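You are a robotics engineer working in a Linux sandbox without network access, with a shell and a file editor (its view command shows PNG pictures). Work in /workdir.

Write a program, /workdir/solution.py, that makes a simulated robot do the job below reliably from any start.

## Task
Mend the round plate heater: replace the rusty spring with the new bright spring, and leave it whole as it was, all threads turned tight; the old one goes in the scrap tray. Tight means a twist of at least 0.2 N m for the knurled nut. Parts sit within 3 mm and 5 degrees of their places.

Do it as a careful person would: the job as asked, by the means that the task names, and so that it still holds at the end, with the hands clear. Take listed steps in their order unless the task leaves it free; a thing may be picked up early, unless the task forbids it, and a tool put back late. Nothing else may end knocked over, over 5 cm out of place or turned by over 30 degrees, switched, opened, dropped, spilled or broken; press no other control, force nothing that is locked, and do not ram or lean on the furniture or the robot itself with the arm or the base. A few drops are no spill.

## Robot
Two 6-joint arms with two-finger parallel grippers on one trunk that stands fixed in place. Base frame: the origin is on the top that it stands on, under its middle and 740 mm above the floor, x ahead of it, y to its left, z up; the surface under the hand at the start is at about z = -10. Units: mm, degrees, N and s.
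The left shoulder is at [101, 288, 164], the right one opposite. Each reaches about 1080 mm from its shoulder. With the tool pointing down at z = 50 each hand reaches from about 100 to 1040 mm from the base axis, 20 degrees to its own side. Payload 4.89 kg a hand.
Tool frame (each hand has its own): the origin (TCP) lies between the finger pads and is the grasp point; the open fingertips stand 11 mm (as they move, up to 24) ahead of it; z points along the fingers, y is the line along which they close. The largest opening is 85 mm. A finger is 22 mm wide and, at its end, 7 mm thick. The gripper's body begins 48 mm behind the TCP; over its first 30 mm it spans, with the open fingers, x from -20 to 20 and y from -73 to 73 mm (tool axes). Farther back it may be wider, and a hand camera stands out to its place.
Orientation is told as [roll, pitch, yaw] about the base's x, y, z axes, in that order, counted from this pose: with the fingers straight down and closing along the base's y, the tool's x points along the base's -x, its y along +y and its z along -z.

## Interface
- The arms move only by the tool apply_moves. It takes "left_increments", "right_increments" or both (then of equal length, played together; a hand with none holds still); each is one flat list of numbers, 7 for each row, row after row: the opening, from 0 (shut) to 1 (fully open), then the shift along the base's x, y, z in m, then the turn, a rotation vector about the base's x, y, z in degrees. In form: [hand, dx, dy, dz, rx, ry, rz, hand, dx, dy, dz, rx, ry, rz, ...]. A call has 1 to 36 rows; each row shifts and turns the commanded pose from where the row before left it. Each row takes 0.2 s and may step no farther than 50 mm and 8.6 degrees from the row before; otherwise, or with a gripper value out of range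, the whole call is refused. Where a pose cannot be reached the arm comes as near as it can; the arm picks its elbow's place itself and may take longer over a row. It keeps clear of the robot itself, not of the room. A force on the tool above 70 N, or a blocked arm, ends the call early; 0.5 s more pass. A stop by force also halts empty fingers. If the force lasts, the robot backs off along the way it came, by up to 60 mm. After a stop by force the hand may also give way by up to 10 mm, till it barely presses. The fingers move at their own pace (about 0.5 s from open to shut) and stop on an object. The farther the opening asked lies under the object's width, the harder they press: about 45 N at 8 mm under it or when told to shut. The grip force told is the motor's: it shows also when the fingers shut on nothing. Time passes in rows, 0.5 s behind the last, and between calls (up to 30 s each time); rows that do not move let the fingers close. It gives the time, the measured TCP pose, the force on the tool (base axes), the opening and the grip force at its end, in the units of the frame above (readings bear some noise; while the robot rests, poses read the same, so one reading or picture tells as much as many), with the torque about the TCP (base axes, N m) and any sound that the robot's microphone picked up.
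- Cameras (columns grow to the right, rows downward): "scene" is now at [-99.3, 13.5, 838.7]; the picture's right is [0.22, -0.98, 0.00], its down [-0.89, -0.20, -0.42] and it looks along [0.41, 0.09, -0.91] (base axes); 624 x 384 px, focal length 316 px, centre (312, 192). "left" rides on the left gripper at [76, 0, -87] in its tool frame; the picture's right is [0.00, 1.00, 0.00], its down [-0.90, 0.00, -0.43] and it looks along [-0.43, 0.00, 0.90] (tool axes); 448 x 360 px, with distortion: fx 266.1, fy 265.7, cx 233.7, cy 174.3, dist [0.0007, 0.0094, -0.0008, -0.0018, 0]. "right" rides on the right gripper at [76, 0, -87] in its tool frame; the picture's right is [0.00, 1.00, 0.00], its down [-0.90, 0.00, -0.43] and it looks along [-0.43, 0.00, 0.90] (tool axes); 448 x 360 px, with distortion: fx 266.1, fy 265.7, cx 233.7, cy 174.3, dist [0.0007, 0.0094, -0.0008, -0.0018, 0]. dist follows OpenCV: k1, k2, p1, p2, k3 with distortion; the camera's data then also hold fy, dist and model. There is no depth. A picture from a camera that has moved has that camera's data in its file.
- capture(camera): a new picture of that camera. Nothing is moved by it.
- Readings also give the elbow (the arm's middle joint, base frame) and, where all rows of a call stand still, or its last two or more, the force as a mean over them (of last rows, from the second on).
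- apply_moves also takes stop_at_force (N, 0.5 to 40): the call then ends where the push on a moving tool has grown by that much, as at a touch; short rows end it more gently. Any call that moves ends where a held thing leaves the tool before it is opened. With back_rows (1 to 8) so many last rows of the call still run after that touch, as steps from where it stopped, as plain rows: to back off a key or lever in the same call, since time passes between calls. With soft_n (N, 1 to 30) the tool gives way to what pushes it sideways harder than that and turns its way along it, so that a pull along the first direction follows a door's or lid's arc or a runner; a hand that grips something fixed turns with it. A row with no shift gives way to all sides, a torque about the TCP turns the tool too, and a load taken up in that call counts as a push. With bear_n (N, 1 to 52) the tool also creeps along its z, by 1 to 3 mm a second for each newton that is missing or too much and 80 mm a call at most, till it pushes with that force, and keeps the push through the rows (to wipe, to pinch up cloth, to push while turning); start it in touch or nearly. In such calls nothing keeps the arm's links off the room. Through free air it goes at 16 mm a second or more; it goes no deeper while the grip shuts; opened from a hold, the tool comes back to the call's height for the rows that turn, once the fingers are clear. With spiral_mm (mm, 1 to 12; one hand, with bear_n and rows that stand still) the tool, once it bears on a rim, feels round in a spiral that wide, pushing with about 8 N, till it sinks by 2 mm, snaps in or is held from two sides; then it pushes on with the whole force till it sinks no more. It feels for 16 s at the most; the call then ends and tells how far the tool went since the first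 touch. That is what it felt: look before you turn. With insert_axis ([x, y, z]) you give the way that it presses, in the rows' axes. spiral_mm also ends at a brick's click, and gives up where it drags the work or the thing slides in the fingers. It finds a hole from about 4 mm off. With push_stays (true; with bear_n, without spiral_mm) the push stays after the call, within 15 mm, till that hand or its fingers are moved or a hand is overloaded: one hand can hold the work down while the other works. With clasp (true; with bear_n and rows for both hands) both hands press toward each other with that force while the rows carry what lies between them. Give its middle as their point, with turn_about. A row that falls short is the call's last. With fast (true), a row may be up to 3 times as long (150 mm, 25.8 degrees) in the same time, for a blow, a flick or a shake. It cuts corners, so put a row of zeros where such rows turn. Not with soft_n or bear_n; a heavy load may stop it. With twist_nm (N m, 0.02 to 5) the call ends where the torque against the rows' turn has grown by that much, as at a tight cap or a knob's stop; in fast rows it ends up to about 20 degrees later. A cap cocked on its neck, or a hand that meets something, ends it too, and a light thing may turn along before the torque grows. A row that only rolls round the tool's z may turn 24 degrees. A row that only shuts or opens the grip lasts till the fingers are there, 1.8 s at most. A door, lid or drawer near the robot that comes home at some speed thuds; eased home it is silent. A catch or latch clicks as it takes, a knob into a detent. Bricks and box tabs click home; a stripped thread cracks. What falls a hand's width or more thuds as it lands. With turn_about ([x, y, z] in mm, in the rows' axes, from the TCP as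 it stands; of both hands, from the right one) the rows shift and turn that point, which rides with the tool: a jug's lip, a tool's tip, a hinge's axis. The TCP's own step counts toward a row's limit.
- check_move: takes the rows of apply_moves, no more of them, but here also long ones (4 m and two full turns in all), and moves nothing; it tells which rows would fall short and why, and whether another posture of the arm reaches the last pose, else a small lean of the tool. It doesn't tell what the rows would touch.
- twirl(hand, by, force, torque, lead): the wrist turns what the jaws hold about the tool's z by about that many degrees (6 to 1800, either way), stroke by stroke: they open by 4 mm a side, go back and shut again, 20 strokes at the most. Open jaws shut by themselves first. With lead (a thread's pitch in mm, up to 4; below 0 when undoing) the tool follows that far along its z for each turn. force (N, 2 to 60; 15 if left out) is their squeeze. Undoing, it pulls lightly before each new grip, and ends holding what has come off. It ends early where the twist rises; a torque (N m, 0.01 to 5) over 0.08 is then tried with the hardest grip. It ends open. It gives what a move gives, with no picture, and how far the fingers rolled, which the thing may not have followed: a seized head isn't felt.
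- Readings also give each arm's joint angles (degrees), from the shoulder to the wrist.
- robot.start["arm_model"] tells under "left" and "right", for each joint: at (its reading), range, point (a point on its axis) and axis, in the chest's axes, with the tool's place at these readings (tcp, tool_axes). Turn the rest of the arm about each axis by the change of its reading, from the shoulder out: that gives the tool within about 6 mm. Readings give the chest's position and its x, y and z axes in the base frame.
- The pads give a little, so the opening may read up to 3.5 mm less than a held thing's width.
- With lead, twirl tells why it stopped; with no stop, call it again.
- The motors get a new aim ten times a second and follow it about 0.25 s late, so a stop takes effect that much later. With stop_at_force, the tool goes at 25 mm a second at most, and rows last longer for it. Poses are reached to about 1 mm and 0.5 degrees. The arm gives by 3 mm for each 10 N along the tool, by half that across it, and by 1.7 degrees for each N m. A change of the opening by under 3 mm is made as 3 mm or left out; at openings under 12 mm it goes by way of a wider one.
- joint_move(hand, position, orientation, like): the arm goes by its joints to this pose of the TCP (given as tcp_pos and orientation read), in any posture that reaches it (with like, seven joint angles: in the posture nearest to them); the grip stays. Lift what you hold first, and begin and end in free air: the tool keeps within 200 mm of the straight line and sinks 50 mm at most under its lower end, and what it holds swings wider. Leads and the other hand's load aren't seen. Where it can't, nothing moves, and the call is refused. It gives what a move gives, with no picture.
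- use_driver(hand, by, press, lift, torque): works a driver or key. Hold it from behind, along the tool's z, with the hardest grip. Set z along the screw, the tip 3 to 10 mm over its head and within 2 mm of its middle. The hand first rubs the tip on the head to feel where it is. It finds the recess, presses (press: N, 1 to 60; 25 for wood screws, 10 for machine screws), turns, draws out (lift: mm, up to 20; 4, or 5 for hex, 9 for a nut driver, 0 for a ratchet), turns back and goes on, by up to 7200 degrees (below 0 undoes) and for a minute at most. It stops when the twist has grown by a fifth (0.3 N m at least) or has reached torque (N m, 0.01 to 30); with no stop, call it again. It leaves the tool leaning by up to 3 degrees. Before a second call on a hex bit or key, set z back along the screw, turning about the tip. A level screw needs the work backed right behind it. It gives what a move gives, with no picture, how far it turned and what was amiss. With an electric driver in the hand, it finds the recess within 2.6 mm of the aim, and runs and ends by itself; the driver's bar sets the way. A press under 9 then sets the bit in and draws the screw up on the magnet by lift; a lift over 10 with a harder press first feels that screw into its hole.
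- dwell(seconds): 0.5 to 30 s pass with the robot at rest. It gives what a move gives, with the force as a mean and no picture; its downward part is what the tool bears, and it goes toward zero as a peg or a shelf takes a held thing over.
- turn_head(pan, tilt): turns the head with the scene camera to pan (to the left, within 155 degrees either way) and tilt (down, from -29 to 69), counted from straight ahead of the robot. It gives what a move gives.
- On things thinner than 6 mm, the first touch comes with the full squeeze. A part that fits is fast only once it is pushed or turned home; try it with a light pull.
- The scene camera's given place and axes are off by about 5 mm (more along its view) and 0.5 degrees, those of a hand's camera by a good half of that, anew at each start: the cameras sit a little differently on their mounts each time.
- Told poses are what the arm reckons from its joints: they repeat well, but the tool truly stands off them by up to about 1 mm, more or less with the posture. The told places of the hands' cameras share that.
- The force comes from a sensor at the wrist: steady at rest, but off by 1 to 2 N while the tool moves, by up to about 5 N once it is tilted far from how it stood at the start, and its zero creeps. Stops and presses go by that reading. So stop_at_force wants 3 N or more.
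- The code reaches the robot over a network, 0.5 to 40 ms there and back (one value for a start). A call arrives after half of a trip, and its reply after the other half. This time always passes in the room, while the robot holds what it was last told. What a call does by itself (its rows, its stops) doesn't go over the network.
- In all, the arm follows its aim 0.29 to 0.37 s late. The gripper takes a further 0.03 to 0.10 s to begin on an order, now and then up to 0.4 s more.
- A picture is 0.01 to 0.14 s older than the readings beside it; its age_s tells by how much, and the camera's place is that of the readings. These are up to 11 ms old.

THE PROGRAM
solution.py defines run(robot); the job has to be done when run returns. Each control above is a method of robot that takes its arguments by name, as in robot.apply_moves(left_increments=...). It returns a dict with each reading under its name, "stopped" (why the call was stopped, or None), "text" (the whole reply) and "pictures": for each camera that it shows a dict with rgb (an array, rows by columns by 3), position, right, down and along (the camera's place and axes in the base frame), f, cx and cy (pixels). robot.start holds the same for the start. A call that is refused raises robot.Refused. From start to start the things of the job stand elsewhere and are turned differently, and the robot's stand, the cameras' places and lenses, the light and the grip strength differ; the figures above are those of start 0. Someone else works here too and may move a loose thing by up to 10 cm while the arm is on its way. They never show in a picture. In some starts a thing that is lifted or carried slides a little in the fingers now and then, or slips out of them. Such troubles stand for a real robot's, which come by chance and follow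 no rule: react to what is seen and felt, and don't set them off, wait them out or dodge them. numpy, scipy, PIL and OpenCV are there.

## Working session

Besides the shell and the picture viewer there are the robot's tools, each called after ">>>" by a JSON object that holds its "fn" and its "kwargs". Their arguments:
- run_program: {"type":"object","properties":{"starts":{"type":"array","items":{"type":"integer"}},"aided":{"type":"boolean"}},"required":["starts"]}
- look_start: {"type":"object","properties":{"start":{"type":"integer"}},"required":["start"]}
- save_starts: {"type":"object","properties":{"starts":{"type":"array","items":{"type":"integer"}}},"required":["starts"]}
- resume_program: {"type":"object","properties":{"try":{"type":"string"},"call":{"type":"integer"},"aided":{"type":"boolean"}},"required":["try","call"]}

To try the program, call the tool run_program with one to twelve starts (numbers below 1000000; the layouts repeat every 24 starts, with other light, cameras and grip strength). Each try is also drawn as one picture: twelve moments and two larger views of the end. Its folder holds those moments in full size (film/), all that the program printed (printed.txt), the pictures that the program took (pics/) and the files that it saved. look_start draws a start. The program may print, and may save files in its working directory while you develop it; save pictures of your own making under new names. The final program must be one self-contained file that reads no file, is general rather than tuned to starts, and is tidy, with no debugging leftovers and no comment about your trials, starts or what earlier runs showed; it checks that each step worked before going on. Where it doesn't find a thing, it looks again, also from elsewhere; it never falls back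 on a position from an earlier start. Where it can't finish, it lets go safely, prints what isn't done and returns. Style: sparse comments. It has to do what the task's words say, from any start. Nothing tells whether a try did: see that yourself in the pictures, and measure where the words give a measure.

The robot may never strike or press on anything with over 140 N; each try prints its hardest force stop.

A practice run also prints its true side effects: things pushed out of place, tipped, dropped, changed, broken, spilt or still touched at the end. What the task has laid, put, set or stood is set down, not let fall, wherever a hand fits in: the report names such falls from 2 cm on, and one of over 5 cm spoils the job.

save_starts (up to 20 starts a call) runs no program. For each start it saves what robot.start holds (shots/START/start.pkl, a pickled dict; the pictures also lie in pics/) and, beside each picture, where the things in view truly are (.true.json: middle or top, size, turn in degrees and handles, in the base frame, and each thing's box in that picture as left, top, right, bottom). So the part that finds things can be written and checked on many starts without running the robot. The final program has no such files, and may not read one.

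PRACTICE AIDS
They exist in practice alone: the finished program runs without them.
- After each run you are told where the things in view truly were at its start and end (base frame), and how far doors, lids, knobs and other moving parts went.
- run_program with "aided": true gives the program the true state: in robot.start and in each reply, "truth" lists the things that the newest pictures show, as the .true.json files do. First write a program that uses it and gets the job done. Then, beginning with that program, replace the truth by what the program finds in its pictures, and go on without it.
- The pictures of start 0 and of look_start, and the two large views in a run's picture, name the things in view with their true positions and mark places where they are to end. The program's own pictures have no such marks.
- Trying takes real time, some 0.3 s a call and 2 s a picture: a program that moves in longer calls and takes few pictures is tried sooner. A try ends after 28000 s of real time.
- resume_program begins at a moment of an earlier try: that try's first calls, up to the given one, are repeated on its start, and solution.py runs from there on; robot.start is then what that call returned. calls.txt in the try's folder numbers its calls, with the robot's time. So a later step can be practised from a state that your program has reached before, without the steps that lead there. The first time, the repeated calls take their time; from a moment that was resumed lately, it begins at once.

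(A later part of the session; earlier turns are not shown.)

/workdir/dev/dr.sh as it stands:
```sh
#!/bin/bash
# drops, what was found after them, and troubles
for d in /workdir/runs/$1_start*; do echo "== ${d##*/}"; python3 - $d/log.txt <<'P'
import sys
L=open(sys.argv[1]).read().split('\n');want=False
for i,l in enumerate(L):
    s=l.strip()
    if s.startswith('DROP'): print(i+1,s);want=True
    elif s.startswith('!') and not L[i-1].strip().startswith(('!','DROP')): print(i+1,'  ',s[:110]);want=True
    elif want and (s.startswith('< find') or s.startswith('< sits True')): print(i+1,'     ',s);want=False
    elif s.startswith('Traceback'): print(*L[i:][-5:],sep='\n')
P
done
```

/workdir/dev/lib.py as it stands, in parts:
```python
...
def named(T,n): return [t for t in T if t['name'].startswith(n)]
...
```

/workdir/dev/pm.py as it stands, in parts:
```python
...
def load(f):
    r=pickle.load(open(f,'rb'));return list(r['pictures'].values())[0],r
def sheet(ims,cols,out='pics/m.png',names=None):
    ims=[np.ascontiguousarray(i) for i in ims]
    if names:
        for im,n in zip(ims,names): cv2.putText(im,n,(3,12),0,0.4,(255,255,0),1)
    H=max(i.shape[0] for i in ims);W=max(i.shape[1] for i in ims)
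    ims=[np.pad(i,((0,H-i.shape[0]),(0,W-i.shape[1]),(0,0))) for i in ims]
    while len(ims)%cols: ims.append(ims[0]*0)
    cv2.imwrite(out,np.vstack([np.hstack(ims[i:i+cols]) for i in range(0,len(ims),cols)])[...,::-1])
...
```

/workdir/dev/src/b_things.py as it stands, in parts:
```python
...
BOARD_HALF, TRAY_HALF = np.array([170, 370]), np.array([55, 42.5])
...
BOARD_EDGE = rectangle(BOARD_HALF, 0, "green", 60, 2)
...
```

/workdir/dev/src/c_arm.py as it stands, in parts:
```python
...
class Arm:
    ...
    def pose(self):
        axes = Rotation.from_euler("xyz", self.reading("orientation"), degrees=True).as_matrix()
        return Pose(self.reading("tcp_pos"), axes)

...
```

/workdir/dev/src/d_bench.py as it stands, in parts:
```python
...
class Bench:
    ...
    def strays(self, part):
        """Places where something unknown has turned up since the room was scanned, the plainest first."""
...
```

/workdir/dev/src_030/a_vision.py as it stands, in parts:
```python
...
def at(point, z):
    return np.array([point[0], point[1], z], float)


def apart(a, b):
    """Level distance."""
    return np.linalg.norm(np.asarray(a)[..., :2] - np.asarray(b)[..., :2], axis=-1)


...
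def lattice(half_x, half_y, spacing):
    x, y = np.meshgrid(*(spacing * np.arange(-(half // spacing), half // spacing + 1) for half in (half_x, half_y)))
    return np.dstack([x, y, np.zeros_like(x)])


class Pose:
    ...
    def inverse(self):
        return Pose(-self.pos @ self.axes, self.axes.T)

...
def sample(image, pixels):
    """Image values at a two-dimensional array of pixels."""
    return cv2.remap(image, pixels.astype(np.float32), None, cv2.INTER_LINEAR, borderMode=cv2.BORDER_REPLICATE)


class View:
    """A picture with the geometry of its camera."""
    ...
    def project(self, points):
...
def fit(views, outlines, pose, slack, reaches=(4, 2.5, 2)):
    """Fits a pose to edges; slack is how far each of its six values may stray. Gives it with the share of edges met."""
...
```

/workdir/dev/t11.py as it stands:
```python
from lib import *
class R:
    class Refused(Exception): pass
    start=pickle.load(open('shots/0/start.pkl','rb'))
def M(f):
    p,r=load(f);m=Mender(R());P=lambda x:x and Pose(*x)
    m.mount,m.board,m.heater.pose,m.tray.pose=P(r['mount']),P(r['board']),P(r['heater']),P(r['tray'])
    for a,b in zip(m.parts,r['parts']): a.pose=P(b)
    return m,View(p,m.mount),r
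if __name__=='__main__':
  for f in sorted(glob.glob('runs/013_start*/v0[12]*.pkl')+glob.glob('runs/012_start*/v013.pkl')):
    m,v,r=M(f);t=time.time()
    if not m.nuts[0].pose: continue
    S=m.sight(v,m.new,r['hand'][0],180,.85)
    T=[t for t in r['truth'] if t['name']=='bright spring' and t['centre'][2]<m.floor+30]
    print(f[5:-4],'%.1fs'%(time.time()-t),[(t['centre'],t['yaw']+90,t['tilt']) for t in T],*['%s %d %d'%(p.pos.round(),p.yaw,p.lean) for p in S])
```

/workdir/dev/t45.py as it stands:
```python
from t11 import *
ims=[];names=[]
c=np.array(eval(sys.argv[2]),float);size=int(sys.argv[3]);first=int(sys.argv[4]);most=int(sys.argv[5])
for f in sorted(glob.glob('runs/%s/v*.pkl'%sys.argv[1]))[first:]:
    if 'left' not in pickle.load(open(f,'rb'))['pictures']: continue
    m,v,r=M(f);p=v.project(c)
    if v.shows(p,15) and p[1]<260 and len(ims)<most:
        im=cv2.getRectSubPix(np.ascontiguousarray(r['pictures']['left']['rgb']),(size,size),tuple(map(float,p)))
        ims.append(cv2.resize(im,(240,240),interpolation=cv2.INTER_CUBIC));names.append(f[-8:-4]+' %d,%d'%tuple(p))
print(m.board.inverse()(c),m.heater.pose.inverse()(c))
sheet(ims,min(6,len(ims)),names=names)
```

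View /workdir/pics/m.png

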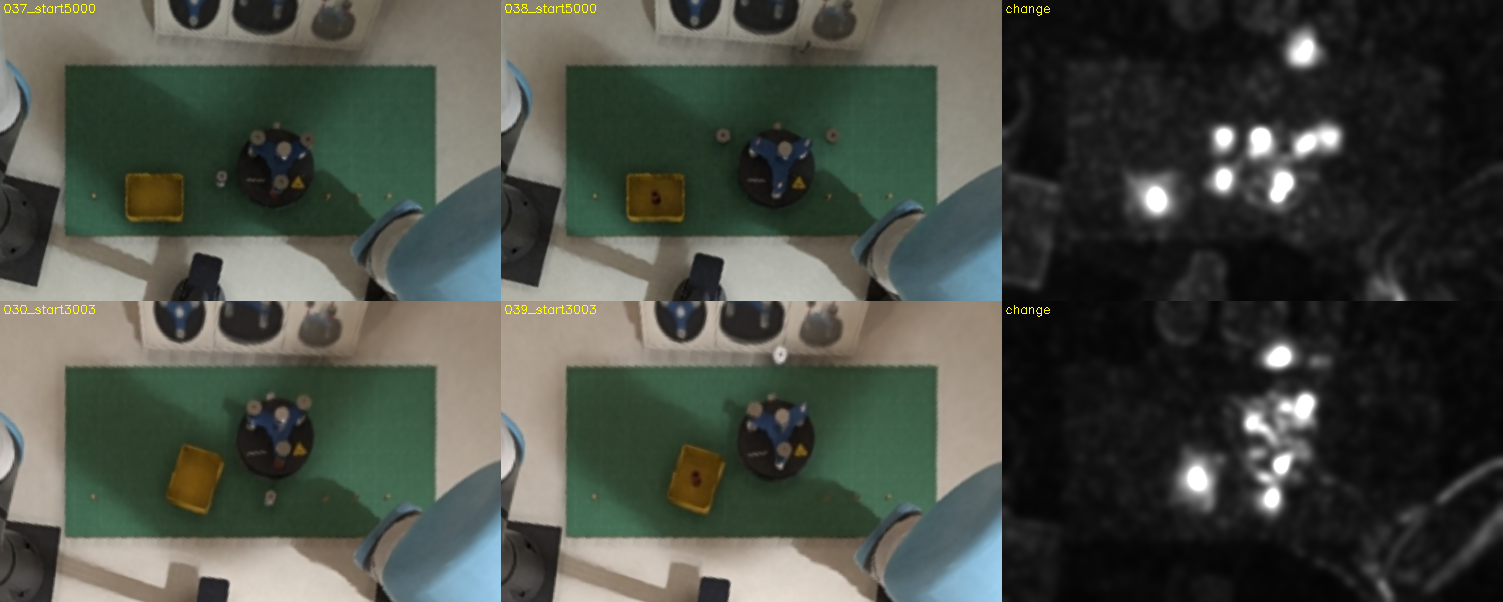

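```bash
cd /workdir && python3 dev/t45.py 037_start5010 105,-24,22 140 22 6
```

```text
[-188.69  -81.36   18.2 ] [242.38 -14.59  18.2 ]
```

View /workdir/pics/m.png

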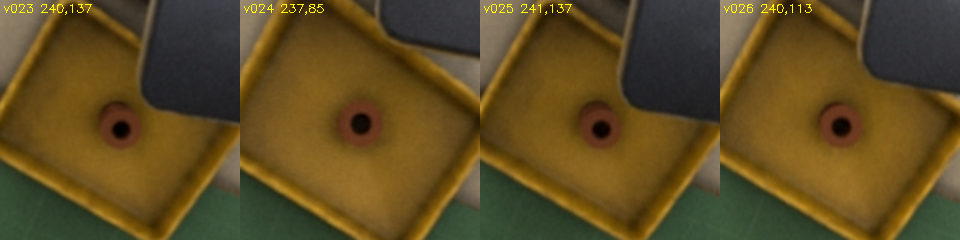

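>>> {"fn": "run_program", "kwargs": {"starts": [3024,3025,3026,3027,3028,3030,3031,3032,3033,3034,3035,3038], "aided": true}}

```text
start 3024: the program ran to its end; ended at 791 s after 446 calls; force stops 0; side effects: none; picture: runs/042_start3024/film.png
truly, at the start (base frame, mm): round plate heater middle [357.0, 126.0, 43.0], turned -93.0 degrees; bright spring middle [195.0, 55.0, 20.0], turned -30.0 degrees; bright spring middle [381.0, 170.0, 47.0], turned -93.0 degrees; spring bracket middle [339.0, 127.0, 82.0], turned -93.0 degrees; knurled nut middle [300.0, 130.0, 77.0], turned -93.0 degrees; knurled nut middle [376.0, 80.0, 77.0], turned -93.0 degrees; knurled nut middle [381.0, 170.0, 77.0], turned -93.0 degrees; scrap tray top [171.0, -29.0, 8.0], turned -176.0 degrees; leaflet middle [618.0, 20.0, 127.0], turned -94.0 degrees; green project board middle [325.0, 13.0, 6.0], turned -92.0 degrees
truly, at the end (base frame, mm): round plate heater middle [356.0, 127.0, 43.0], turned -93.0 degrees; bright spring middle [374.0, 81.0, 47.0], turned -93.0 degrees; bright spring middle [379.0, 171.0, 47.0], turned -93.0 degrees; spring bracket middle [339.0, 128.0, 82.0], turned -93.0 degrees; knurled nut middle [299.0, 130.0, 77.0], turned 81.0 degrees; knurled nut middle [375.0, 81.0, 77.0], turned 157.0 degrees; knurled nut middle [379.0, 171.0, 77.0], turned 95.0 degrees; rusty spring middle [170.0, -29.0, 24.0], turned -93.0 degrees; scrap tray top [171.0, -29.0, 8.0], turned -176.0 degrees
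real 1597 s, 446 calls, 51 pictures, 0 refusals

start 3025: the program ran to its end; ended at 918 s after 511 calls; force stops 0; side effects: none; picture: runs/042_start3025/film.png
truly, at the start (base frame, mm): round plate heater middle [332.0, 71.0, 46.0], turned -117.0 degrees; bright spring middle [117.0, 67.0, 13.0], turned 18.0 degrees; bright spring middle [371.0, 102.0, 50.0], turned -117.0 degrees; spring bracket middle [316.0, 80.0, 85.0], turned -117.0 degrees; knurled nut middle [281.0, 98.0, 80.0], turned -117.0 degrees; knurled nut middle [330.0, 22.0, 80.0], turned -117.0 degrees; knurled nut middle [371.0, 102.0, 80.0], turned -117.0 degrees; scrap tray top [270.0, -117.0, 10.0], turned -90.0 degrees; leaflet middle [652.0, 15.0, 130.0], turned -90.0 degrees; green project board middle [370.0, 73.0, 9.0], turned -90.0 degrees; scrap tray middle [270.0, -117.0, 19.0], turned -90.0 degrees
truly, at the end (base frame, mm): round plate heater middle [332.0, 72.0, 46.0], turned -117.0 degrees; bright spring middle [330.0, 22.0, 50.0], turned -117.0 degrees; bright spring middle [371.0, 103.0, 50.0], turned -119.0 degrees; spring bracket middle [314.0, 80.0, 85.0], turned -117.0 degrees; knurled nut middle [281.0, 98.0, 80.0], turned 131.0 degrees; knurled nut middle [330.0, 22.0, 80.0], turned -64.0 degrees; knurled nut middle [371.0, 102.0, 80.0], turned 70.0 degrees; rusty spring middle [269.0, -117.0, 26.0], turned -117.0 degrees; scrap tray top [270.0, -117.0, 10.0], turned -90.0 degrees; box of coloured card middle [7.0, -730.0, 36.0], turned 180.0 degrees
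real 1743 s, 511 calls, 61 pictures, 0 refusals

start 3026: the program ran to its end; ended at 833 s after 466 calls; force stops 0; side effects: none; picture: runs/042_start3026/film.png
truly, at the start (base frame, mm): round plate heater middle [399.0, 76.0, 45.0], turned -137.0 degrees; bright spring middle [178.0, 84.0, 12.0], turned -133.0 degrees; bright spring middle [446.0, 92.0, 49.0], turned -137.0 degrees; spring bracket middle [387.0, 89.0, 84.0], turned -137.0 degrees; knurled nut middle [360.0, 117.0, 79.0], turned -137.0 degrees; knurled nut middle [381.0, 30.0, 79.0], turned -137.0 degrees; knurled nut middle [446.0, 92.0, 79.0], turned -137.0 degrees; scrap tray top [260.0, -101.0, 9.0], turned -30.0 degrees; leaflet middle [614.0, -106.0, 129.0], turned -104.0 degrees; green project board middle [349.0, 19.0, 8.0], turned -104.0 degrees; scrap tray middle [260.0, -101.0, 18.0], turned -30.0 degrees
truly, at the end (base frame, mm): round plate heater middle [399.0, 76.0, 45.0], turned -137.0 degrees; bright spring middle [380.0, 31.0, 49.0], turned -138.0 degrees; bright spring middle [446.0, 91.0, 49.0], turned -137.0 degrees; spring bracket middle [387.0, 89.0, 84.0], turned -137.0 degrees; knurled nut middle [360.0, 117.0, 79.0], turned 67.0 degrees; knurled nut middle [380.0, 30.0, 79.0], turned 8.0 degrees; knurled nut middle [446.0, 91.0, 79.0], turned 41.0 degrees; rusty spring middle [261.0, -101.0, 25.0], turned -136.0 degrees; scrap tray top [261.0, -101.0, 9.0], turned -30.0 degrees
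real 1727 s, 466 calls, 53 pictures, 0 refusals

start 3027: the program ran to its end; ended at 1467 s after 6488 calls; force stops 0; side effects: none; picture: runs/042_start3027/film.png
truly, at the start (base frame, mm): round plate heater middle [381.0, 79.0, 40.0], turned -103.0 degrees; bright spring middle [259.0, 85.0, 17.0], turned 151.0 degrees; spring bracket middle [363.0, 83.0, 79.0], turned -103.0 degrees; knurled nut middle [325.0, 92.0, 74.0], turned -103.0 degrees; knurled nut middle [391.0, 30.0, 74.0], turned -103.0 degrees; knurled nut middle [411.0, 118.0, 74.0], turned -103.0 degrees; scrap tray top [279.0, -65.0, 5.0], turned 11.0 degrees; leaflet middle [649.0, -3.0, 124.0], turned -95.0 degrees; green project board middle [355.0, 35.0, 3.0], turned -97.0 degrees; scrap tray middle [279.0, -65.0, 13.0], turned 11.0 degrees
truly, at the end (base frame, mm): round plate heater middle [379.0, 79.0, 40.0], turned -103.0 degrees; spring bracket middle [361.0, 84.0, 79.0], turned -103.0 degrees; knurled nut middle [324.0, 92.0, 74.0], turned 90.0 degrees; knurled nut middle [542.0, -111.0, 2.0], turned -107.0 degrees; knurled nut middle [444.0, 182.0, 9.0], turned 95.0 degrees; rusty spring middle [279.0, -65.0, 21.0], turned -103.0 degrees; scrap tray top [279.0, -65.0, 5.0], turned 11.0 degrees
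Stopped because the knurled nut was not found. Not done: screw nut 2 tight; screw nut 3 tight.
real 3396 s, 6474 calls, 196 pictures, 5577 refusals

start 3028: the program ran to its end; ended at 1096 s after 1265 calls; force stops 0; side effects: none; picture: runs/042_start3028/film.png
truly, at the start (base frame, mm): round plate heater middle [318.0, -34.0, 39.0], turned -51.0 degrees; bright spring middle [149.0, 49.0, 15.0], turned -65.0 degrees; bright spring middle [363.0, -55.0, 43.0], turned -51.0 degrees; spring bracket middle [304.0, -45.0, 78.0], turned -51.0 degrees; knurled nut middle [274.0, -69.0, 73.0], turned -51.0 degrees; knurled nut middle [363.0, -55.0, 73.0], turned -51.0 degrees; knurled nut middle [306.0, 15.0, 73.0], turned -51.0 degrees; scrap tray top [122.0, -108.0, 3.0], turned 113.0 degrees; leaflet middle [578.0, -21.0, 123.0], turned -79.0 degrees; green project board middle [280.0, -35.0, 2.0], turned -80.0 degrees
truly, at the end (base frame, mm): round plate heater middle [317.0, -33.0, 39.0], turned -51.0 degrees; bright spring middle [362.0, -55.0, 43.0], turned -51.0 degrees; bright spring middle [306.0, 15.0, 43.0], turned -51.0 degrees; spring bracket middle [304.0, -44.0, 78.0], turned -51.0 degrees; knurled nut middle [273.0, -69.0, 73.0], turned 77.0 degrees; knurled nut middle [362.0, -55.0, 73.0], turned -122.0 degrees; knurled nut middle [305.0, 15.0, 73.0], turned 119.0 degrees; rusty spring middle [121.0, -109.0, 19.0], turned -51.0 degrees; scrap tray top [122.0, -108.0, 3.0], turned 113.0 degrees; box of coloured card middle [83.0, -890.0, 29.0], turned -170.0 degrees
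real 1995 s, 1265 calls, 94 pictures, 493 refusals

start 3030: the program ran to its end; ended at 1032 s after 946 calls; force stops 0; side effects: none; picture: runs/042_start3030/film.png
truly, at the start (base frame, mm): round plate heater middle [257.0, 46.0, 43.0], turned -113.0 degrees; bright spring middle [98.0, -14.0, 20.0], turned -32.0 degrees; spring bracket middle [240.0, 53.0, 83.0], turned -113.0 degrees; knurled nut middle [204.0, 68.0, 78.0], turned -113.0 degrees; knurled nut middle [258.0, -4.0, 78.0], turned -113.0 degrees; knurled nut middle [294.0, 79.0, 78.0], turned -113.0 degrees; scrap tray top [138.0, -157.0, 8.0], turned -98.0 degrees; leaflet middle [560.0, -3.0, 127.0], turned -100.0 degrees; green project board middle [264.0, 17.0, 6.0], turned -98.0 degrees
truly, at the end (base frame, mm): round plate heater middle [257.0, 46.0, 43.0], turned -113.0 degrees; bright spring middle [258.0, -4.0, 48.0], turned -113.0 degrees; bright spring middle [294.0, 80.0, 48.0], turned -113.0 degrees; spring bracket middle [240.0, 52.0, 83.0], turned -113.0 degrees; knurled nut middle [205.0, 69.0, 78.0], turned 63.0 degrees; knurled nut middle [258.0, -3.0, 78.0], turned 88.0 degrees; knurled nut middle [294.0, 80.0, 78.0], turned -105.0 degrees; rusty spring middle [137.0, -157.0, 24.0], turned -113.0 degrees; scrap tray top [139.0, -157.0, 8.0], turned -98.0 degrees
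real 1990 s, 946 calls, 84 pictures, 353 refusals

start 3031: the program ran to its end; ended at 879 s after 507 calls; force stops 0; side effects: none; picture: runs/042_start3031/film.png
truly, at the start (base frame, mm): round plate heater middle [328.0, 77.0, 41.0], turned -88.0 degrees; bright spring middle [208.0, 130.0, 17.0], turned 72.0 degrees; spring bracket middle [310.0, 77.0, 80.0], turned -88.0 degrees; knurled nut middle [271.0, 76.0, 75.0], turned -88.0 degrees; knurled nut middle [351.0, 33.0, 75.0], turned -88.0 degrees; knurled nut middle [348.0, 123.0, 75.0], turned -88.0 degrees; scrap tray top [201.0, -126.0, 5.0], turned -93.0 degrees; leaflet middle [596.0, 39.0, 125.0], turned -92.0 degrees
truly, at the end (base frame, mm): round plate heater middle [327.0, 77.0, 41.0], turned -88.0 degrees; bright spring middle [350.0, 33.0, 45.0], turned -88.0 degrees; bright spring middle [348.0, 123.0, 45.0], turned -88.0 degrees; spring bracket middle [310.0, 76.0, 80.0], turned -88.0 degrees; knurled nut middle [270.0, 76.0, 75.0], turned 113.0 degrees; knurled nut middle [350.0, 33.0, 75.0], turned 87.0 degrees; knurled nut middle [347.0, 123.0, 75.0], turned 132.0 degrees; rusty spring middle [199.0, -126.0, 21.0], turned -87.0 degrees; scrap tray top [202.0, -126.0, 5.0], turned -93.0 degrees
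real 1731 s, 507 calls, 63 pictures, 0 refusals

start 3032: the program ran to its end; ended at 881 s after 509 calls; force stops 0; side effects: none; picture: runs/042_start3032/film.png
truly, at the start (base frame, mm): round plate heater middle [293.0, 84.0, 42.0], turned -101.0 degrees; bright spring middle [244.0, -13.0, 18.0], turned -5.0 degrees; spring bracket middle [275.0, 87.0, 81.0], turned -101.0 degrees; knurled nut middle [237.0, 95.0, 76.0], turned -101.0 degrees; knurled nut middle [305.0, 35.0, 76.0], turned -101.0 degrees; knurled nut middle [322.0, 124.0, 76.0], turned -101.0 degrees; scrap tray top [179.0, -131.0, 6.0], turned -104.0 degrees; leaflet middle [633.0, -18.0, 126.0], turned -99.0 degrees; green project board middle [321.0, 31.0, 5.0], turned -104.0 degrees
truly, at the end (base frame, mm): round plate heater middle [292.0, 84.0, 42.0], turned -101.0 degrees; bright spring middle [237.0, 95.0, 46.0], turned -6.0 degrees; bright spring middle [305.0, 37.0, 46.0], turned -100.0 degrees; bright spring middle [322.0, 124.0, 46.0], turned -101.0 degrees; spring bracket middle [275.0, 87.0, 81.0], turned -101.0 degrees; knurled nut middle [236.0, 95.0, 76.0], turned 54.0 degrees; knurled nut middle [304.0, 36.0, 76.0], turned -34.0 degrees; knurled nut middle [322.0, 125.0, 76.0], turned 71.0 degrees; rusty spring middle [179.0, -131.0, 22.0], turned -101.0 degrees; scrap tray top [179.0, -131.0, 6.0], turned -104.0 degrees
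real 1703 s, 509 calls, 59 pictures, 0 refusals

start 3033: the program ran to its end; ended at 1647 s after 5127 calls; force stops 0; side effects: none; picture: runs/042_start3033/film.png
truly, at the start (base frame, mm): round plate heater middle [319.0, 58.0, 41.0], turned -139.0 degrees; bright spring middle [81.0, 222.0, 9.0], turned -4.0 degrees; spring bracket middle [307.0, 72.0, 81.0], turned -139.0 degrees; knurled nut middle [282.0, 101.0, 76.0], turned -139.0 degrees; knurled nut middle [299.0, 12.0, 76.0], turned -139.0 degrees; knurled nut middle [367.0, 72.0, 76.0], turned -139.0 degrees; scrap tray top [189.0, -107.0, 6.0], turned -104.0 degrees; leaflet middle [604.0, -16.0, 125.0], turned -104.0 degrees
truly, at the end (base frame, mm): round plate heater middle [318.0, 59.0, 41.0], turned -138.0 degrees; bright spring middle [298.0, 14.0, 46.0], turned -139.0 degrees; spring bracket middle [307.0, 72.0, 81.0], turned -138.0 degrees; knurled nut middle [280.0, 102.0, 76.0], turned 40.0 degrees; knurled nut middle [423.0, 121.0, 10.0], turned 40.0 degrees; rusty spring middle [190.0, -106.0, 22.0], turned -131.0 degrees; scrap tray top [189.0, -106.0, 6.0], turned -104.0 degrees
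Stopped because the knurled nut was not found. Not done: screw nut 2 tight; screw nut 3 tight.
real 4992 s, 5120 calls, 180 pictures, 4187 refusals

start 3034: the program ran to its end; ended at 946 s after 565 calls; force stops 0; side effects: none; picture: runs/042_start3034/film.png
truly, at the start (base frame, mm): round plate heater middle [289.0, 42.0, 48.0], turned -72.0 degrees; bright spring middle [170.0, 154.0, 25.0], turned 35.0 degrees; spring bracket middle [272.0, 36.0, 87.0], turned -72.0 degrees; knurled nut middle [235.0, 24.0, 82.0], turned -72.0 degrees; knurled nut middle [323.0, 5.0, 82.0], turned -72.0 degrees; knurled nut middle [295.0, 91.0, 82.0], turned -72.0 degrees; scrap tray top [162.0, -122.0, 13.0], turned -101.0 degrees; leaflet middle [586.0, 10.0, 132.0], turned -99.0 degrees
truly, at the end (base frame, mm): round plate heater middle [288.0, 43.0, 48.0], turned -73.0 degrees; bright spring middle [321.0, 6.0, 52.0], turned -73.0 degrees; bright spring middle [295.0, 92.0, 52.0], turned -73.0 degrees; spring bracket middle [272.0, 38.0, 87.0], turned -73.0 degrees; knurled nut middle [233.0, 26.0, 82.0], turned 117.0 degrees; knurled nut middle [321.0, 6.0, 82.0], turned -158.0 degrees; knurled nut middle [295.0, 92.0, 82.0], turned 84.0 degrees; rusty spring middle [161.0, -122.0, 29.0], turned -72.0 degrees; scrap tray top [162.0, -122.0, 13.0], turned -101.0 degrees
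real 1705 s, 565 calls, 73 pictures, 0 refusals

start 3035: the program ran to its end; ended at 906 s after 533 calls; force stops 0; side effects: none; picture: runs/042_start3035/film.png
truly, at the start (base frame, mm): round plate heater middle [348.0, 88.0, 40.0], turned -128.0 degrees; bright spring middle [143.0, 177.0, 0.0], turned -104.0 degrees; spring bracket middle [333.0, 99.0, 79.0], turned -128.0 degrees; knurled nut middle [303.0, 123.0, 74.0], turned -128.0 degrees; knurled nut middle [337.0, 39.0, 74.0], turned -128.0 degrees; knurled nut middle [392.0, 111.0, 74.0], turned -128.0 degrees; scrap tray top [111.0, 95.0, 0.0], turned -106.0 degrees; leaflet middle [602.0, 26.0, 124.0], turned -102.0 degrees; green project board middle [318.0, 70.0, 2.0], turned -103.0 degrees
truly, at the end (base frame, mm): round plate heater middle [347.0, 89.0, 40.0], turned -128.0 degrees; bright spring middle [336.0, 40.0, 44.0], turned -128.0 degrees; bright spring middle [391.0, 111.0, 44.0], turned -128.0 degrees; spring bracket middle [334.0, 99.0, 79.0], turned -128.0 degrees; knurled nut middle [302.0, 124.0, 74.0], turned 31.0 degrees; knurled nut middle [336.0, 40.0, 74.0], turned -104.0 degrees; knurled nut middle [391.0, 112.0, 74.0], turned 65.0 degrees; rusty spring middle [107.0, 95.0, 16.0], turned -125.0 degrees; scrap tray top [111.0, 95.0, 0.0], turned -106.0 degrees
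real 1723 s, 533 calls, 65 pictures, 0 refusals

start 3038: the program ran to its end; ended at 910 s after 521 calls; force stops 0; side effects: none; picture: runs/042_start3038/film.png
truly, at the start (base frame, mm): round plate heater middle [363.0, 90.0, 41.0], turned -65.0 degrees; bright spring middle [128.0, 133.0, 8.0], turned -76.0 degrees; bright spring middle [401.0, 58.0, 45.0], turned -65.0 degrees; bright spring middle [363.0, 140.0, 45.0], turned -65.0 degrees; spring bracket middle [346.0, 83.0, 80.0], turned -65.0 degrees; knurled nut middle [311.0, 66.0, 75.0], turned -65.0 degrees; knurled nut middle [401.0, 58.0, 75.0], turned -65.0 degrees; knurled nut middle [363.0, 140.0, 75.0], turned -65.0 degrees; scrap tray top [190.0, -118.0, 5.0], turned -99.0 degrees; leaflet middle [603.0, 39.0, 125.0], turned -99.0 degrees; green project board middle [317.0, 54.0, 4.0], turned -99.0 degrees
truly, at the end (base frame, mm): round plate heater middle [358.0, 96.0, 41.0], turned -64.0 degrees; bright spring middle [396.0, 65.0, 45.0], turned -64.0 degrees; bright spring middle [357.0, 146.0, 45.0], turned -64.0 degrees; spring bracket middle [340.0, 89.0, 80.0], turned -64.0 degrees; knurled nut middle [306.0, 72.0, 75.0], turned 94.0 degrees; knurled nut middle [396.0, 65.0, 75.0], turned 96.0 degrees; knurled nut middle [357.0, 146.0, 75.0], turned 138.0 degrees; rusty spring middle [191.0, -118.0, 21.0], turned -65.0 degrees; scrap tray top [190.0, -118.0, 5.0], turned -99.0 degrees
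real 1864 s, 521 calls, 61 pictures, 0 refusals
```

```bash
cd /workdir && dev/dr.sh 042 | cut -c1-130
```

```text
== 042_start3024
513 DROP knurled nut (367.2 0.0 152.6|-3.1) (365.0 125.4 152.5|-3.3) call 330 view 41
532       < find  (366.6 0.2 10.6|0.0) true [368.0, 0.0, 12.0] 111.0/0
== 042_start3025
150 DROP knurled nut (330.0 21.7 156.1|127.2) (392.5 -31.9 155.9|127.1) call 110 view 16
162       < find  (330.0 21.6 85.9|0.0) true [330.0, 22.0, 86.0] 75.0/0
357 DROP new spring (311.0 82.2 156.1|-27.1) (280.8 96.9 155.9|-27.0) call 240 view 31
374       < find  (339.4 68.7 50.1|0.0) true [339.0, 68.0, 50.0] 3.0/0
435    ! lift Trouble('the bracket is not in the fingers')
453       < find  (466.4 177.4 25.1|153.9) true [454.0, 184.0, 25.0] -116.0/0
514 DROP knurled nut (343.0 137.6 156.1|-26.8) (340.4 67.0 155.8|-26.9) call 323 view 44
530       < find  (344.3 171.1 14.1|0.0) true [344.0, 171.0, 14.0] 75.0/0
624 DROP knurled nut (357.6 34.2 156.1|-27.1) (340.8 67.2 155.9|-27.4) call 393 view 51
641       < find  (376.0 0.6 14.1|0.0) true [376.0, 1.0, 14.0] 88.0/0
== 042_start3026
102 DROP knurled nut (362.6 160.4 154.9|140.0) (364.9 202.4 154.9|139.8 L0.4) call 78 view 15
115       < find  (359.1 118.4 84.9|0.0) true [360.0, 118.0, 85.0] 45.0/0
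351 DROP new spring (291.6 77.6 154.9|-46.1) (405.6 69.9 154.7|-46.1 L0.4) call 237 view 30
365       < find  (253.7 79.0 20.9|0.0) true [254.0, 78.0, 21.0] -126.0/0
== 042_start3027
150 DROP knurled nut (424.3 -13.0 150.5|119.0) (441.3 -34.9 150.6|112.4 L0.4) call 110 view 16
166       < find  (368.6 -7.2 8.5|0.0) true [374.0, -8.0, 12.0] 173.0/40
175    ! lift Trouble('the knurled nut is not in the fingers')
221    ! find Trouble('the knurled nut was not found')
228    ! lift Trouble('the fingers cannot get round the knurled nut')
231    ! lift Trouble('the fingers cannot get round the knurled nut')
234    ! lift Trouble('the fingers cannot get round the knurled nut')
261       < find  (392.2 -48.6 13.5|162.0 L90.0) true [392.0, -49.0, 13.0] 75.0/90
630 DROP knurled nut (389.1 76.7 150.5|-12.9) (389.8 31.3 150.5|-12.8 L0.4) call 1813 view 82
674    ! find Trouble('the knurled nut was not found')
681    ! lift Trouble('the fingers cannot get round the knurled nut')
684    ! lift Trouble('the fingers cannot get round the knurled nut')
693    ! lift Trouble('the knurled nut is not in the fingers')
702    ! lift Trouble('the knurled nut is not in the fingers')
711    ! lift Trouble('the knurled nut is not in the fingers')
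720    ! lift Trouble('the knurled nut is not in the fingers')
722    ! take Trouble('the knurled nut was not found')
767    ! find Trouble('the knurled nut was not found')
774    ! lift Trouble('the fingers cannot get round the knurled nut')
777    ! lift Trouble('the fingers cannot get round the knurled nut')
780    ! lift Trouble('the fingers cannot get round the knurled nut')
783    ! lift Trouble('the fingers cannot get round the knurled nut')
786    ! lift Trouble('the fingers cannot get round the knurled nut')
789    ! lift Trouble('the fingers cannot get round the knurled nut')
792    ! lift Trouble('the fingers cannot get round the knurled nut')
795    ! lift Trouble('the fingers cannot get round the knurled nut')
797    ! take Trouble('the knurled nut was not found')
837    ! find Trouble('the knurled nut was not found')
844    ! lift Trouble('the fingers cannot get round the knurled nut')
847    ! lift Trouble('the fingers cannot get round the knurled nut')
850    ! lift Trouble('the fingers cannot get round the knurled nut')
853    ! lift Trouble('the fingers cannot get round the knurled nut')
856    ! lift Trouble('the fingers cannot get round the knurled nut')
859    ! lift Trouble('the fingers cannot get round the knurled nut')
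868    ! lift Trouble('the knurled nut is not in the fingers')
877    ! lift Trouble('the knurled nut is not in the fingers')
879    ! take Trouble('the knurled nut was not found')
921    ! find Trouble('the knurled nut was not found')
928    ! lift Trouble('the fingers cannot get round the knurled nut')
931    ! lift Trouble('the fingers cannot get round the knurled nut')
934    ! lift Trouble('the fingers cannot get round the knurled nut')
937    ! lift Trouble('the fingers cannot get round the knurled nut')
940    ! lift Trouble('the fingers cannot get round the knurled nut')
943    ! lift Trouble('the fingers cannot get round the knurled nut')
946    ! lift Trouble('the fingers cannot get round the knurled nut')
949    ! lift Trouble('the fingers cannot get round the knurled nut')
951    ! take Trouble('the knurled nut was not found')
== 042_start3028
198 DROP knurled nut (318.9 49.4 149.5|124.6) (330.8 85.1 149.4|124.7) call 142 view 17
212       < find  (362.0 107.0 7.5|0.0) true [362.0, 108.0, 7.0] -172.0/180
455 DROP knurled nut (326.1 -27.8 149.5|39.0) (274.2 -69.5 149.4|39.2) call 405 view 39
500    ! find Trouble('the knurled nut was not found')
533       < find  (384.7 69.4 7.5|0.0) true [384.0, 70.0, 7.0] 30.0/0
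625 DROP knurled nut (385.5 -89.4 149.5|38.9) (326.2 -27.6 149.7|38.9) call 1014 view 72
651       < find  (425.5 -153.4 7.5|0.0) true [425.0, -153.0, 7.0] -118.0/180
833 DROP knurled nut (303.2 102.9 149.5|38.8) (325.4 -27.6 149.1|38.8) call 1207 view 89
851       < find  (303.1 102.5 7.5|0.0) true [302.0, 103.0, 7.0] 71.0/0
== 042_start3030
150 DROP knurled nut (258.5 -3.9 153.5|118.6) (299.0 -72.1 153.2|98.7) call 111 view 16
162       < find  (258.5 -4.0 84.0|0.0) true [258.0, -4.0, 84.0] 67.0/0
628 DROP knurled nut (266.4 42.2 153.5|-23.3) (294.5 78.4 153.1|-23.8 L0.4) call 409 view 50
670    ! find Trouble('the knurled nut was not found')
703       < find  (346.1 -78.5 11.5|0.0) true [346.0, -79.0, 12.0] -173.0/180
== 042_start3031
198 DROP knurled nut (348.3 122.7 151.4|139.9) (386.9 188.8 150.9|140.5) call 143 view 17
210       < find  (347.8 123.3 81.5|0.0) true [348.0, 123.0, 81.0] 121.0/0
262 DROP bracket (328.2 117.7 151.4|2.3) (341.5 239.8 151.5|2.2) call 182 view 20
278       < find  (323.7 79.0 82.0|-177.7 L1.6) true [311.0, 78.0, 80.0] -88.0/0
379 DROP new spring (273.3 104.0 151.4|2.3) (338.5 78.0 150.7|2.4) call 255 view 32
397       < find  (228.8 122.3 17.4|0.0) true [229.0, 122.0, 17.0] 80.0/0
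463 DROP bracket (340.8 158.6 151.4|2.2) (338.6 78.4 151.9|2.2) call 306 view 41
485       < find  (344.8 212.1 20.4|-178.6) true [331.0, 212.0, 20.0] -88.0/0
493    ! lift Trouble('the bracket is not in the fingers')
513       < find  (336.7 308.3 20.4|-170.4) true [323.0, 306.0, 20.0] -80.0/0
== 042_start3032
365    ! lift Trouble('the bracket is not in the fingers')
385       < find  (308.5 280.2 21.2|168.8) true [295.0, 283.0, 21.0] -101.0/0
541 DROP knurled nut (302.0 82.1 152.2|-11.4) (303.7 35.5 152.0|-12.1) call 340 view 44
561       < find  (405.6 60.4 10.2|0.0) true [406.0, 60.0, 10.0] 98.0/180
== 042_start3033
231 DROP bracket (330.4 104.9 151.2|-48.5) (375.8 231.8 151.0|-48.3 L0.4) call 164 view 20
247       < find  (315.3 64.1 82.1|131.4 L1.7) true [307.0, 73.0, 81.0] -139.0/0
383 DROP new spring (325.1 51.0 151.2|-48.4) (281.3 100.1 150.9|-48.3 L0.4) call 313 view 35
399       < find  (325.1 50.6 45.2|0.0) true [325.0, 51.0, 46.0] -19.0/0
465 DROP bracket (335.6 87.0 151.2|-48.6) (324.9 51.0 150.9|-48.6) call 358 view 42
485       < find  (352.9 187.8 23.8|32.8 L51.5) true [341.0, 186.0, 18.0] 122.0/129
666 DROP knurled nut (311.3 33.1 151.2|-48.6) (298.1 14.3 151.0|-48.2) call 482 view 58
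719    ! find Trouble('the knurled nut was not found')
732    ! lift Trouble('the fingers cannot get round the knurled nut')
740    ! lift Trouble('the fingers cannot get round the knurled nut')
749    ! lift Trouble('the knurled nut is not in the fingers')
758    ! lift Trouble('the knurled nut is not in the fingers')
767    ! lift Trouble('the knurled nut is not in the fingers')
776    ! lift Trouble('the knurled nut is not in the fingers')
778    ! take Trouble('the knurled nut was not found')
824    ! find Trouble('the knurled nut was not found')
836    ! lift Trouble('the fingers cannot get round the knurled nut')
844    ! lift Trouble('the fingers cannot get round the knurled nut')
852    ! lift Trouble('the fingers cannot get round the knurled nut')
860    ! lift Trouble('the fingers cannot get round the knurled nut')
868    ! lift Trouble('the fingers cannot get round the knurled nut')
876    ! lift Trouble('the fingers cannot get round the knurled nut')
879    ! lift Trouble('the fingers cannot get round the knurled nut')
882    ! lift Trouble('the fingers cannot get round the knurled nut')
884    ! take Trouble('the knurled nut was not found')
926    ! find Trouble('the knurled nut was not found')
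938    ! lift Trouble('the fingers cannot get round the knurled nut')
946    ! lift Trouble('the fingers cannot get round the knurled nut')
949    ! lift Trouble('the fingers cannot get round the knurled nut')
952    ! lift Trouble('the fingers cannot get round the knurled nut')
960    ! lift Trouble('the fingers cannot get round the knurled nut')
968    ! lift Trouble('the fingers cannot get round the knurled nut')
976    ! lift Trouble('the fingers cannot get round the knurled nut')
984    ! lift Trouble('the fingers cannot get round the knurled nut')
986    ! take Trouble('the knurled nut was not found')
1031    ! find Trouble('the knurled nut was not found')
1038    ! lift Trouble('the fingers cannot get round the knurled nut')
1041    ! lift Trouble('the fingers cannot get round the knurled nut')
1044    ! lift Trouble('the fingers cannot get round the knurled nut')
1047    ! lift Trouble('the fingers cannot get round the knurled nut')
1056    ! lift Trouble('the knurled nut is not in the fingers')
1065    ! lift Trouble('the knurled nut is not in the fingers')
1068    ! lift Trouble('the fingers cannot get round the knurled nut')
1071    ! lift Trouble('the fingers cannot get round the knurled nut')
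1073    ! take Trouble('the knurled nut was not found')
== 042_start3034
150 DROP knurled nut (339.1 -13.2 158.1|118.4) (372.1 -51.9 158.5|105.4) call 111 view 16
162       < find  (322.4 5.4 88.4|0.0) true [322.0, 5.0, 88.0] 111.0/0
231 DROP knurled nut (295.1 91.8 158.1|131.8) (337.4 151.2 158.0|111.9) call 166 view 19
243       < find  (294.7 91.5 87.9|0.0) true [295.0, 92.0, 88.0] 81.0/0
436 DROP bracket (303.4 -63.5 158.1|17.8) (298.0 44.4 157.6|17.9) call 282 view 36
460       < find  (305.3 -98.2 27.1|-163.3) true [292.0, -102.0, 28.0] -73.0/0
601 DROP knurled nut (371.7 -51.5 158.1|16.9) (296.6 46.1 157.7|17.0) call 380 view 48
637       < find  (422.9 -157.6 16.1|0.0) true [424.0, -158.0, 17.0] -79.0/180
== 042_start3035
178 DROP knurled nut (329.9 14.2 149.4|122.8) (315.8 -36.5 149.5|109.5) call 139 view 21
193       < find  (255.2 -64.3 7.4|0.0) true [256.0, -65.0, 8.0] -94.0/0
254 DROP knurled nut (391.8 110.6 149.4|141.0) (456.9 153.5 150.0|140.9) call 188 view 24
267       < find  (391.5 111.3 79.8|0.0) true [392.0, 111.0, 80.0] 45.0/0
319 DROP bracket (349.6 169.7 149.4|-37.6) (354.7 248.8 149.8|-37.8) call 230 view 28
337       < find  (346.4 126.9 46.4|142.1) true [336.0, 135.0, 47.0] -128.0/0
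443 DROP new spring (328.8 102.6 149.4|-37.7) (301.7 123.7 149.4|-37.3) call 306 view 41
459       < find  (353.4 84.1 43.4|0.0) true [353.0, 84.0, 44.0] 1.0/180
== 042_start3038
198 DROP knurled nut (363.4 140.5 151.1|143.2) (338.8 210.7 151.2|143.2) call 142 view 17
210       < find  (363.2 140.8 81.5|0.0) true [363.0, 141.0, 81.0] 118.0/0
349 DROP new spring (209.7 120.1 151.1|24.7) (332.0 101.8 151.1|24.6) call 237 view 30
369       < find  (170.5 123.9 17.1|0.0) true [170.0, 124.0, 17.0] -100.0/0
441 DROP bracket (344.4 -81.6 151.1|24.7) (364.0 50.4 151.1|24.9) call 297 view 42
461       < find  (345.1 -82.1 20.1|-155.5) true [332.0, -87.0, 20.0] -66.0/0
```

```bash
cd /workdir && cat > dev/t47.py <<'E'
from t11 import *
ims=[];names=[]
for d,first,i in (('042_start3027',16,1),('042_start3027',82,1),('042_start3033',58,1)):
    F=sorted(glob.glob('runs/%s/v*.pkl'%d))
    f=[f for f in F[first:] if 'scene' in pickle.load(open(f,'rb'))['pictures']][0]
    m,_,r=M(F[F.index(f)-1]);r=pickle.load(open(f,'rb'))
    m.scene=View(pickle.load(open(F[0],'rb'))['pictures']['scene']);m.arm.stand_back=lambda:0;m.picture=lambda c:r['pictures']['scene']
    S=m.strays(m.nuts[i]);print(f,'\n',S,m.board.inverse()(S))
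    seen=set()
    for g in F[first:F.index(f)+1]:
        for t in named(pickle.load(open(g,'rb'))['truth'],'knur'): seen.add((*t['centre'],t['tilt'],*m.board.inverse()(t['centre']).round().tolist()))
    print(seen)
    v=View(r['pictures']['scene']);G=lattice(400,500,2)
    im=np.rot90(sample(v.rgb,v.project(m.board(G)))).astype(np.uint8).copy();ims.append(im);names.append(f[5:])
sheet(ims,3,names=names)
E
python3 dev/t47.py; grep '< check_heater' -B1 runs/042_start3038/log.txt | grep fit | cut -c1-80 | awk '{print $4,$5,$6}' | tr '\n' ' '; sed -n 720,740p runs/042_start3033/log.txt | cut -c1-170
```

```text
runs/042_start3027/v054.pkl 
 [[ 93.75 362.2    0.5 ]
 [361.18 -12.05   0.5 ]] [[-300.  292.    0.]
 [  12.  -46.    0.]]
{(411.0, 118.0, 74.0, 0, 45.0, 89.0, 73.0), (352.0, 219.0, 9.0, 0, -26.0, 182.0, 8.0), (364.0, -13.0, 13.0, 90, 15.0, -47.0, 12.0), (374.0, -8.0, 12.0, 40, 24.0, -40.0, 11.0)}
runs/042_start3027/v109.pkl 
 [[ 94.   364.19   0.5 ]
 [467.94 131.76   0.5 ]
 [520.39 -92.53   0.5 ]] [[-300.  294.    0.]
 [ 100.  110.    0.]
 [ 180. -106.    0.]]
{(536.0, -94.0, 3.0, 34, 196.0, -106.0, 2.0), (324.0, 92.0, 74.0, 0, -38.0, 53.0, 73.0), (444.0, 182.0, 9.0, 0, 70.0, 157.0, 8.0)}
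runs/042_start3033/v090.pkl 
 [[494.59 -81.26   1.2 ]
 [ 83.65 225.69   1.2 ]
 [419.67  86.43   1.2 ]] [[ 190.  -92.    0.]
 [-284.  104.    0.]
 [  76.   52.    0.]]
{(483.0, -74.0, 12.0, 69, 177.0, -88.0, 11.0), (423.0, 121.0, 10.0, 0, 71.0, 86.0, 9.0), (280.0, 102.0, 76.0, 0, -63.0, 33.0, 75.0)}
[(359.1 88.6 1.1|-154.5),0.79] [(358.7 88.8 1.1|-154.7),0.78] [(359.1 89.0 1.1|-154.8),0.84] [(358.9 89.1 1.1|-154.7),0.84] [(359.0 89.2 1.1|-154.5),0.85] [(358.8 89.2 1.1|-154.6),0.90] [(359.2 89.4 1.1|-154.4),0.78] [(359.1 89.2 1.1|-154.7),0.91] [(359.3 90.0 1.1|-154.6),0.79] [(358.2 89.2 1.1|-154.9),0.89] [(358.7 89.3 1.1|-154.9),0.77] [(358.0 88.8 1.1|-155.0),0.83] [(357.6 89.2 1.1|-155.6),0.87] [(357.4 89.9 1.1|-155.5),0.81] [(357.6 89.1 1.1|-155.5),0.82] [(357.8 89.3 1.1|-155.7),0.81] [(358.1 88.6 1.1|-155.8),0.76] [(354.4 94.2 1.1|-153.7),0.87] [(354.0 94.5 1.1|-153.5),0.82]    > strays knurled nut
    m#823 t855 (302.7 288.4 390.0|-98.5) -> (302.5 288.0 389.9|-98.6) F [0.4 0.0 -0.2] T-0.01,0.05,-0.03 w85.2 
    m#824 t858 (399.9 480.1 390.0|0.0) -> (399.9 480.0 390.2|-0.2 L0.4) F [-0.4 -0.2 -0.1] T0.03,-0.06,-0.01 w85.2 
    . fit [v90]  [(329.5 59.6 7.2|-14.4),0.97]
   < strays [494.6 -81.3 1.2] (298.0 13.8 1.2|-0.0)
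   > lift knurled nut 16
    m#827 t862 (491.4 -80.2 151.2|-18.5 L15.0) 56 -> (491.1 -80.1 151.5|-18.6 L14.9) F [0.3 0.6 -0.7] T-0.09,0.00,-0.02 w55.9 
    > lower (491.4 -80.2 21.2|-18.5 L15.0)
     m#828 t868 (491.4 -80.2 29.2|-18.5 L15.0) pace=5 stop=4 -> (491.1 -80.2 47.3|-18.6 L14.9) F [0.6 0.2 -0.6] T-0.02,0.05,-0.03 w55.9 row 24 TOUCH
     m#829 t869 (491.4 -80.2 29.2|-18.5 L15.0) pace=5 stop=4 -> (491.0 -80.1 42.2|-18.6 L14.9) F [0.5 0.4 -0.8] T-0.06,0.03,-0.04 w55.9 row 4 TOUCH
     m#830 t870 (491.4 -80.2 29.2|-18.5 L15.0) pace=5 stop=4 -> (491.2 -80.1 38.7|-18.6 L14.9) F [0.4 0.1 -0.5] T-0.01,0.01,-0.02 w55.9 row 3 TOUCH
    < lower 17.47 
   ! lift Trouble('the fingers cannot get round the knurled nut')
   m#831 t872 (491.4 -80.2 151.2|-18.5 L15.0) pace=25 -> (491.0 -80.0 151.9|-18.6 L14.9) F [0.3 0.4 -0.9] T-0.05,-0.01,-0.03 w55.9 
   > lift knurled nut 16
    m#833 t873 (491.4 -80.2 151.2|-18.5 L15.0) 56 -> (491.1 -80.0 152.0|-18.6 L14.9) F [0.6 0.0 -0.9] T-0.01,0.04,-0.03 w55.9 
    > lower (491.4 -80.2 29.2|-18.5 L15.0)
     m#834 t878 (491.4 -80.2 37.2|-18.5 L15.0) pace=5 stop=4 -> (491.2 -80.3 37.5|-18.6 L14.9) F [0.1 0.1 -0.3] T-0.01,-0.01,0.01 w55.9 
     m#835 t880 (491.4 -80.2 29.2|-18.5 L15.0) pace=2 stop=4 -> (490.8 -80.3 34.9|-18.6 L14.9) F [-1.3 0.3 0.1] T0.02,-0.05,0.03 w55.9 row 4 TOUCH
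    < lower 5.67 
   ! lift Trouble('the fingers cannot get round the knurled nut')
```

View /workdir/pics/m.png

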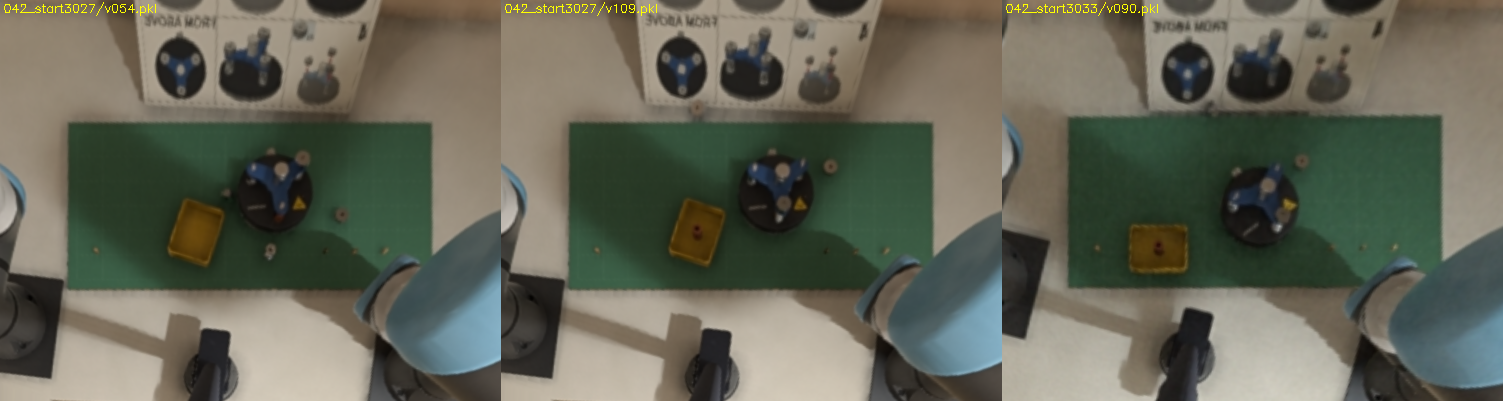

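```bash
cd /workdir && cat > dev/t48.py <<'E'
from t11 import *
EX=[]
L=lambda f:pickle.load(open(f,'rb'))
for a,b,snap,c in (('037_start5000','038_start5000',40,(540,83,4)),('030_start3003','039_start3003',55,(549,67,8))):
    EX.append((M('runs/%s/v%03d.pkl'%(a,snap))[0],L('runs/%s/v001.pkl'%a),L('runs/%s/v001.pkl'%b),c))
for d in ('3027','3028','3030','3033'):
    F=sorted(glob.glob('runs/042_start%s/v*.pkl'%d));R_=[L(f) for f in F];last=None
    for i,r in enumerate(R_):
        if i and 'scene' in r['pictures']:
            m=M(F[i-1])[0];c=None
            for q in R_[i-22:i+1]:
                for t in named(q['truth'],'knur'):
                    if min(apart(t['centre'],n.pose.pos) for n in m.nuts)>5: c=t['centre']
            if c and c!=last: EX.append((m,R_[0],r,c));last=c
G=lattice(*(BOARD_HALF+130),2);ims=[];names=[];D=[]
for m,a,b,c in EX:
    va,vb=(View(r['pictures']['scene']) for r in(a,b))
    sh,_=fit([vb],[BOARD_EDGE],m.board,(15,15,15,0,0,3),(8,4,2));cl=m.board.inverse()(c)
    ch=np.log((vb.rgb+20)/(va.rgb+20));med=np.median(sample(ch,vb.project(sh(G))),axis=(0,1))
    g=lattice(50,50,1)+at(cl,5);px=vb.project(sh(g));ch=np.linalg.norm(sample(ch,px)-med,axis=2);D.append(ch)
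    im=np.vstack([np.rot90(sample(vb.rgb,px)),np.rot90(np.dstack([np.clip(ch*400,0,255)]*3))]).astype(np.uint8);im=cv2.resize(im,None,fx=1.5,fy=1.5)
    for y in(75,226): cv2.circle(im,(75,y),20,(255,0,255),1)
    ims.append(im);names.append('%d %d %d'%tuple(cl))
sheet(ims,10,names=names)
for cap,s in product((9,.3,.2,.15),(8,12,16)):
    E=[np.array(np.unravel_index(cv2.GaussianBlur(np.minimum(ch,cap),(0,0),s)[20:-20,20:-20].argmax(),(61,61)))[::-1]-30 for ch in D]
    print(cap,s,*['%3d,%3d'%tuple(e) for e in E],'| %.2f'%min(cv2.GaussianBlur(np.minimum(ch,cap),(0,0),s)[30:-30,30:-30].max() for ch in D),sep='  ')
E
python3 dev/t48.py
```

```text
9  8    2,  5   -4,  1   -5,  0  -19,  0   18,-30   -7,  1   -3,-12    9, -4   17,-30   17,-30  | 0.33
9  12   -5,  0   -4, -1   -5,  1  -13, -2   18,-23   -5, -1   -1, -8    8, -4   17,-30   16,-30  | 0.28
9  16   -6, -2   -4, -2   -4,  0   -9, -2   19,-22   -3, -2    1, -8    7, -3   17,-30   16,-30  | 0.23
0.3  8  -15, -3   -2, -1  -10,  0  -14, -3   17,-19   -1, -3   -3,-12    9, -5    3, -9    8,  1  | 0.25
0.3  12  -11, -4   -3, -5   -7,  0   -8, -2   16,-18   -1, -4   -1, -9    8, -2    7,-10    9, -6  | 0.22
0.3  16   -8, -4   -3, -5   -5, -1   -7, -2   16,-15   -1, -4    1, -8    7,  0   15,-30   12,-12  | 0.20
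0.2  8  -13,  0   -2, -1  -10,  0   -8, -4   16,-19   -1, -4   -3,-10   12,  4    6, -3   10,  3  | 0.18
0.2  12   -7, -4   -3, -6   -5, -2   -7, -2   15,-18    0, -5    0, -8   10,  3    8, -5   10, -2  | 0.16
0.2  16   -5, -4   -1, -5   -3, -2   -6, -2   15,-14    0, -6    3, -8    8,  3   15,-30   12, -6  | 0.15
0.15  8  -11,  1   -2, -1   -8, -1   -7, -2   15,-19    0, -5   -3, -9   14,  8   10,  7   11,  4  | 0.14
0.15  12   -4, -5   -2, -5   -3, -3   -6, -1   15,-18    0, -6    0, -8   11,  5   10,  2   11,  0  | 0.13
0.15  16   -3, -5    0, -3   -1, -3   -5, -1   14,-13    0, -7    4, -7    8,  3   12, -2   13, -3  | 0.12
```

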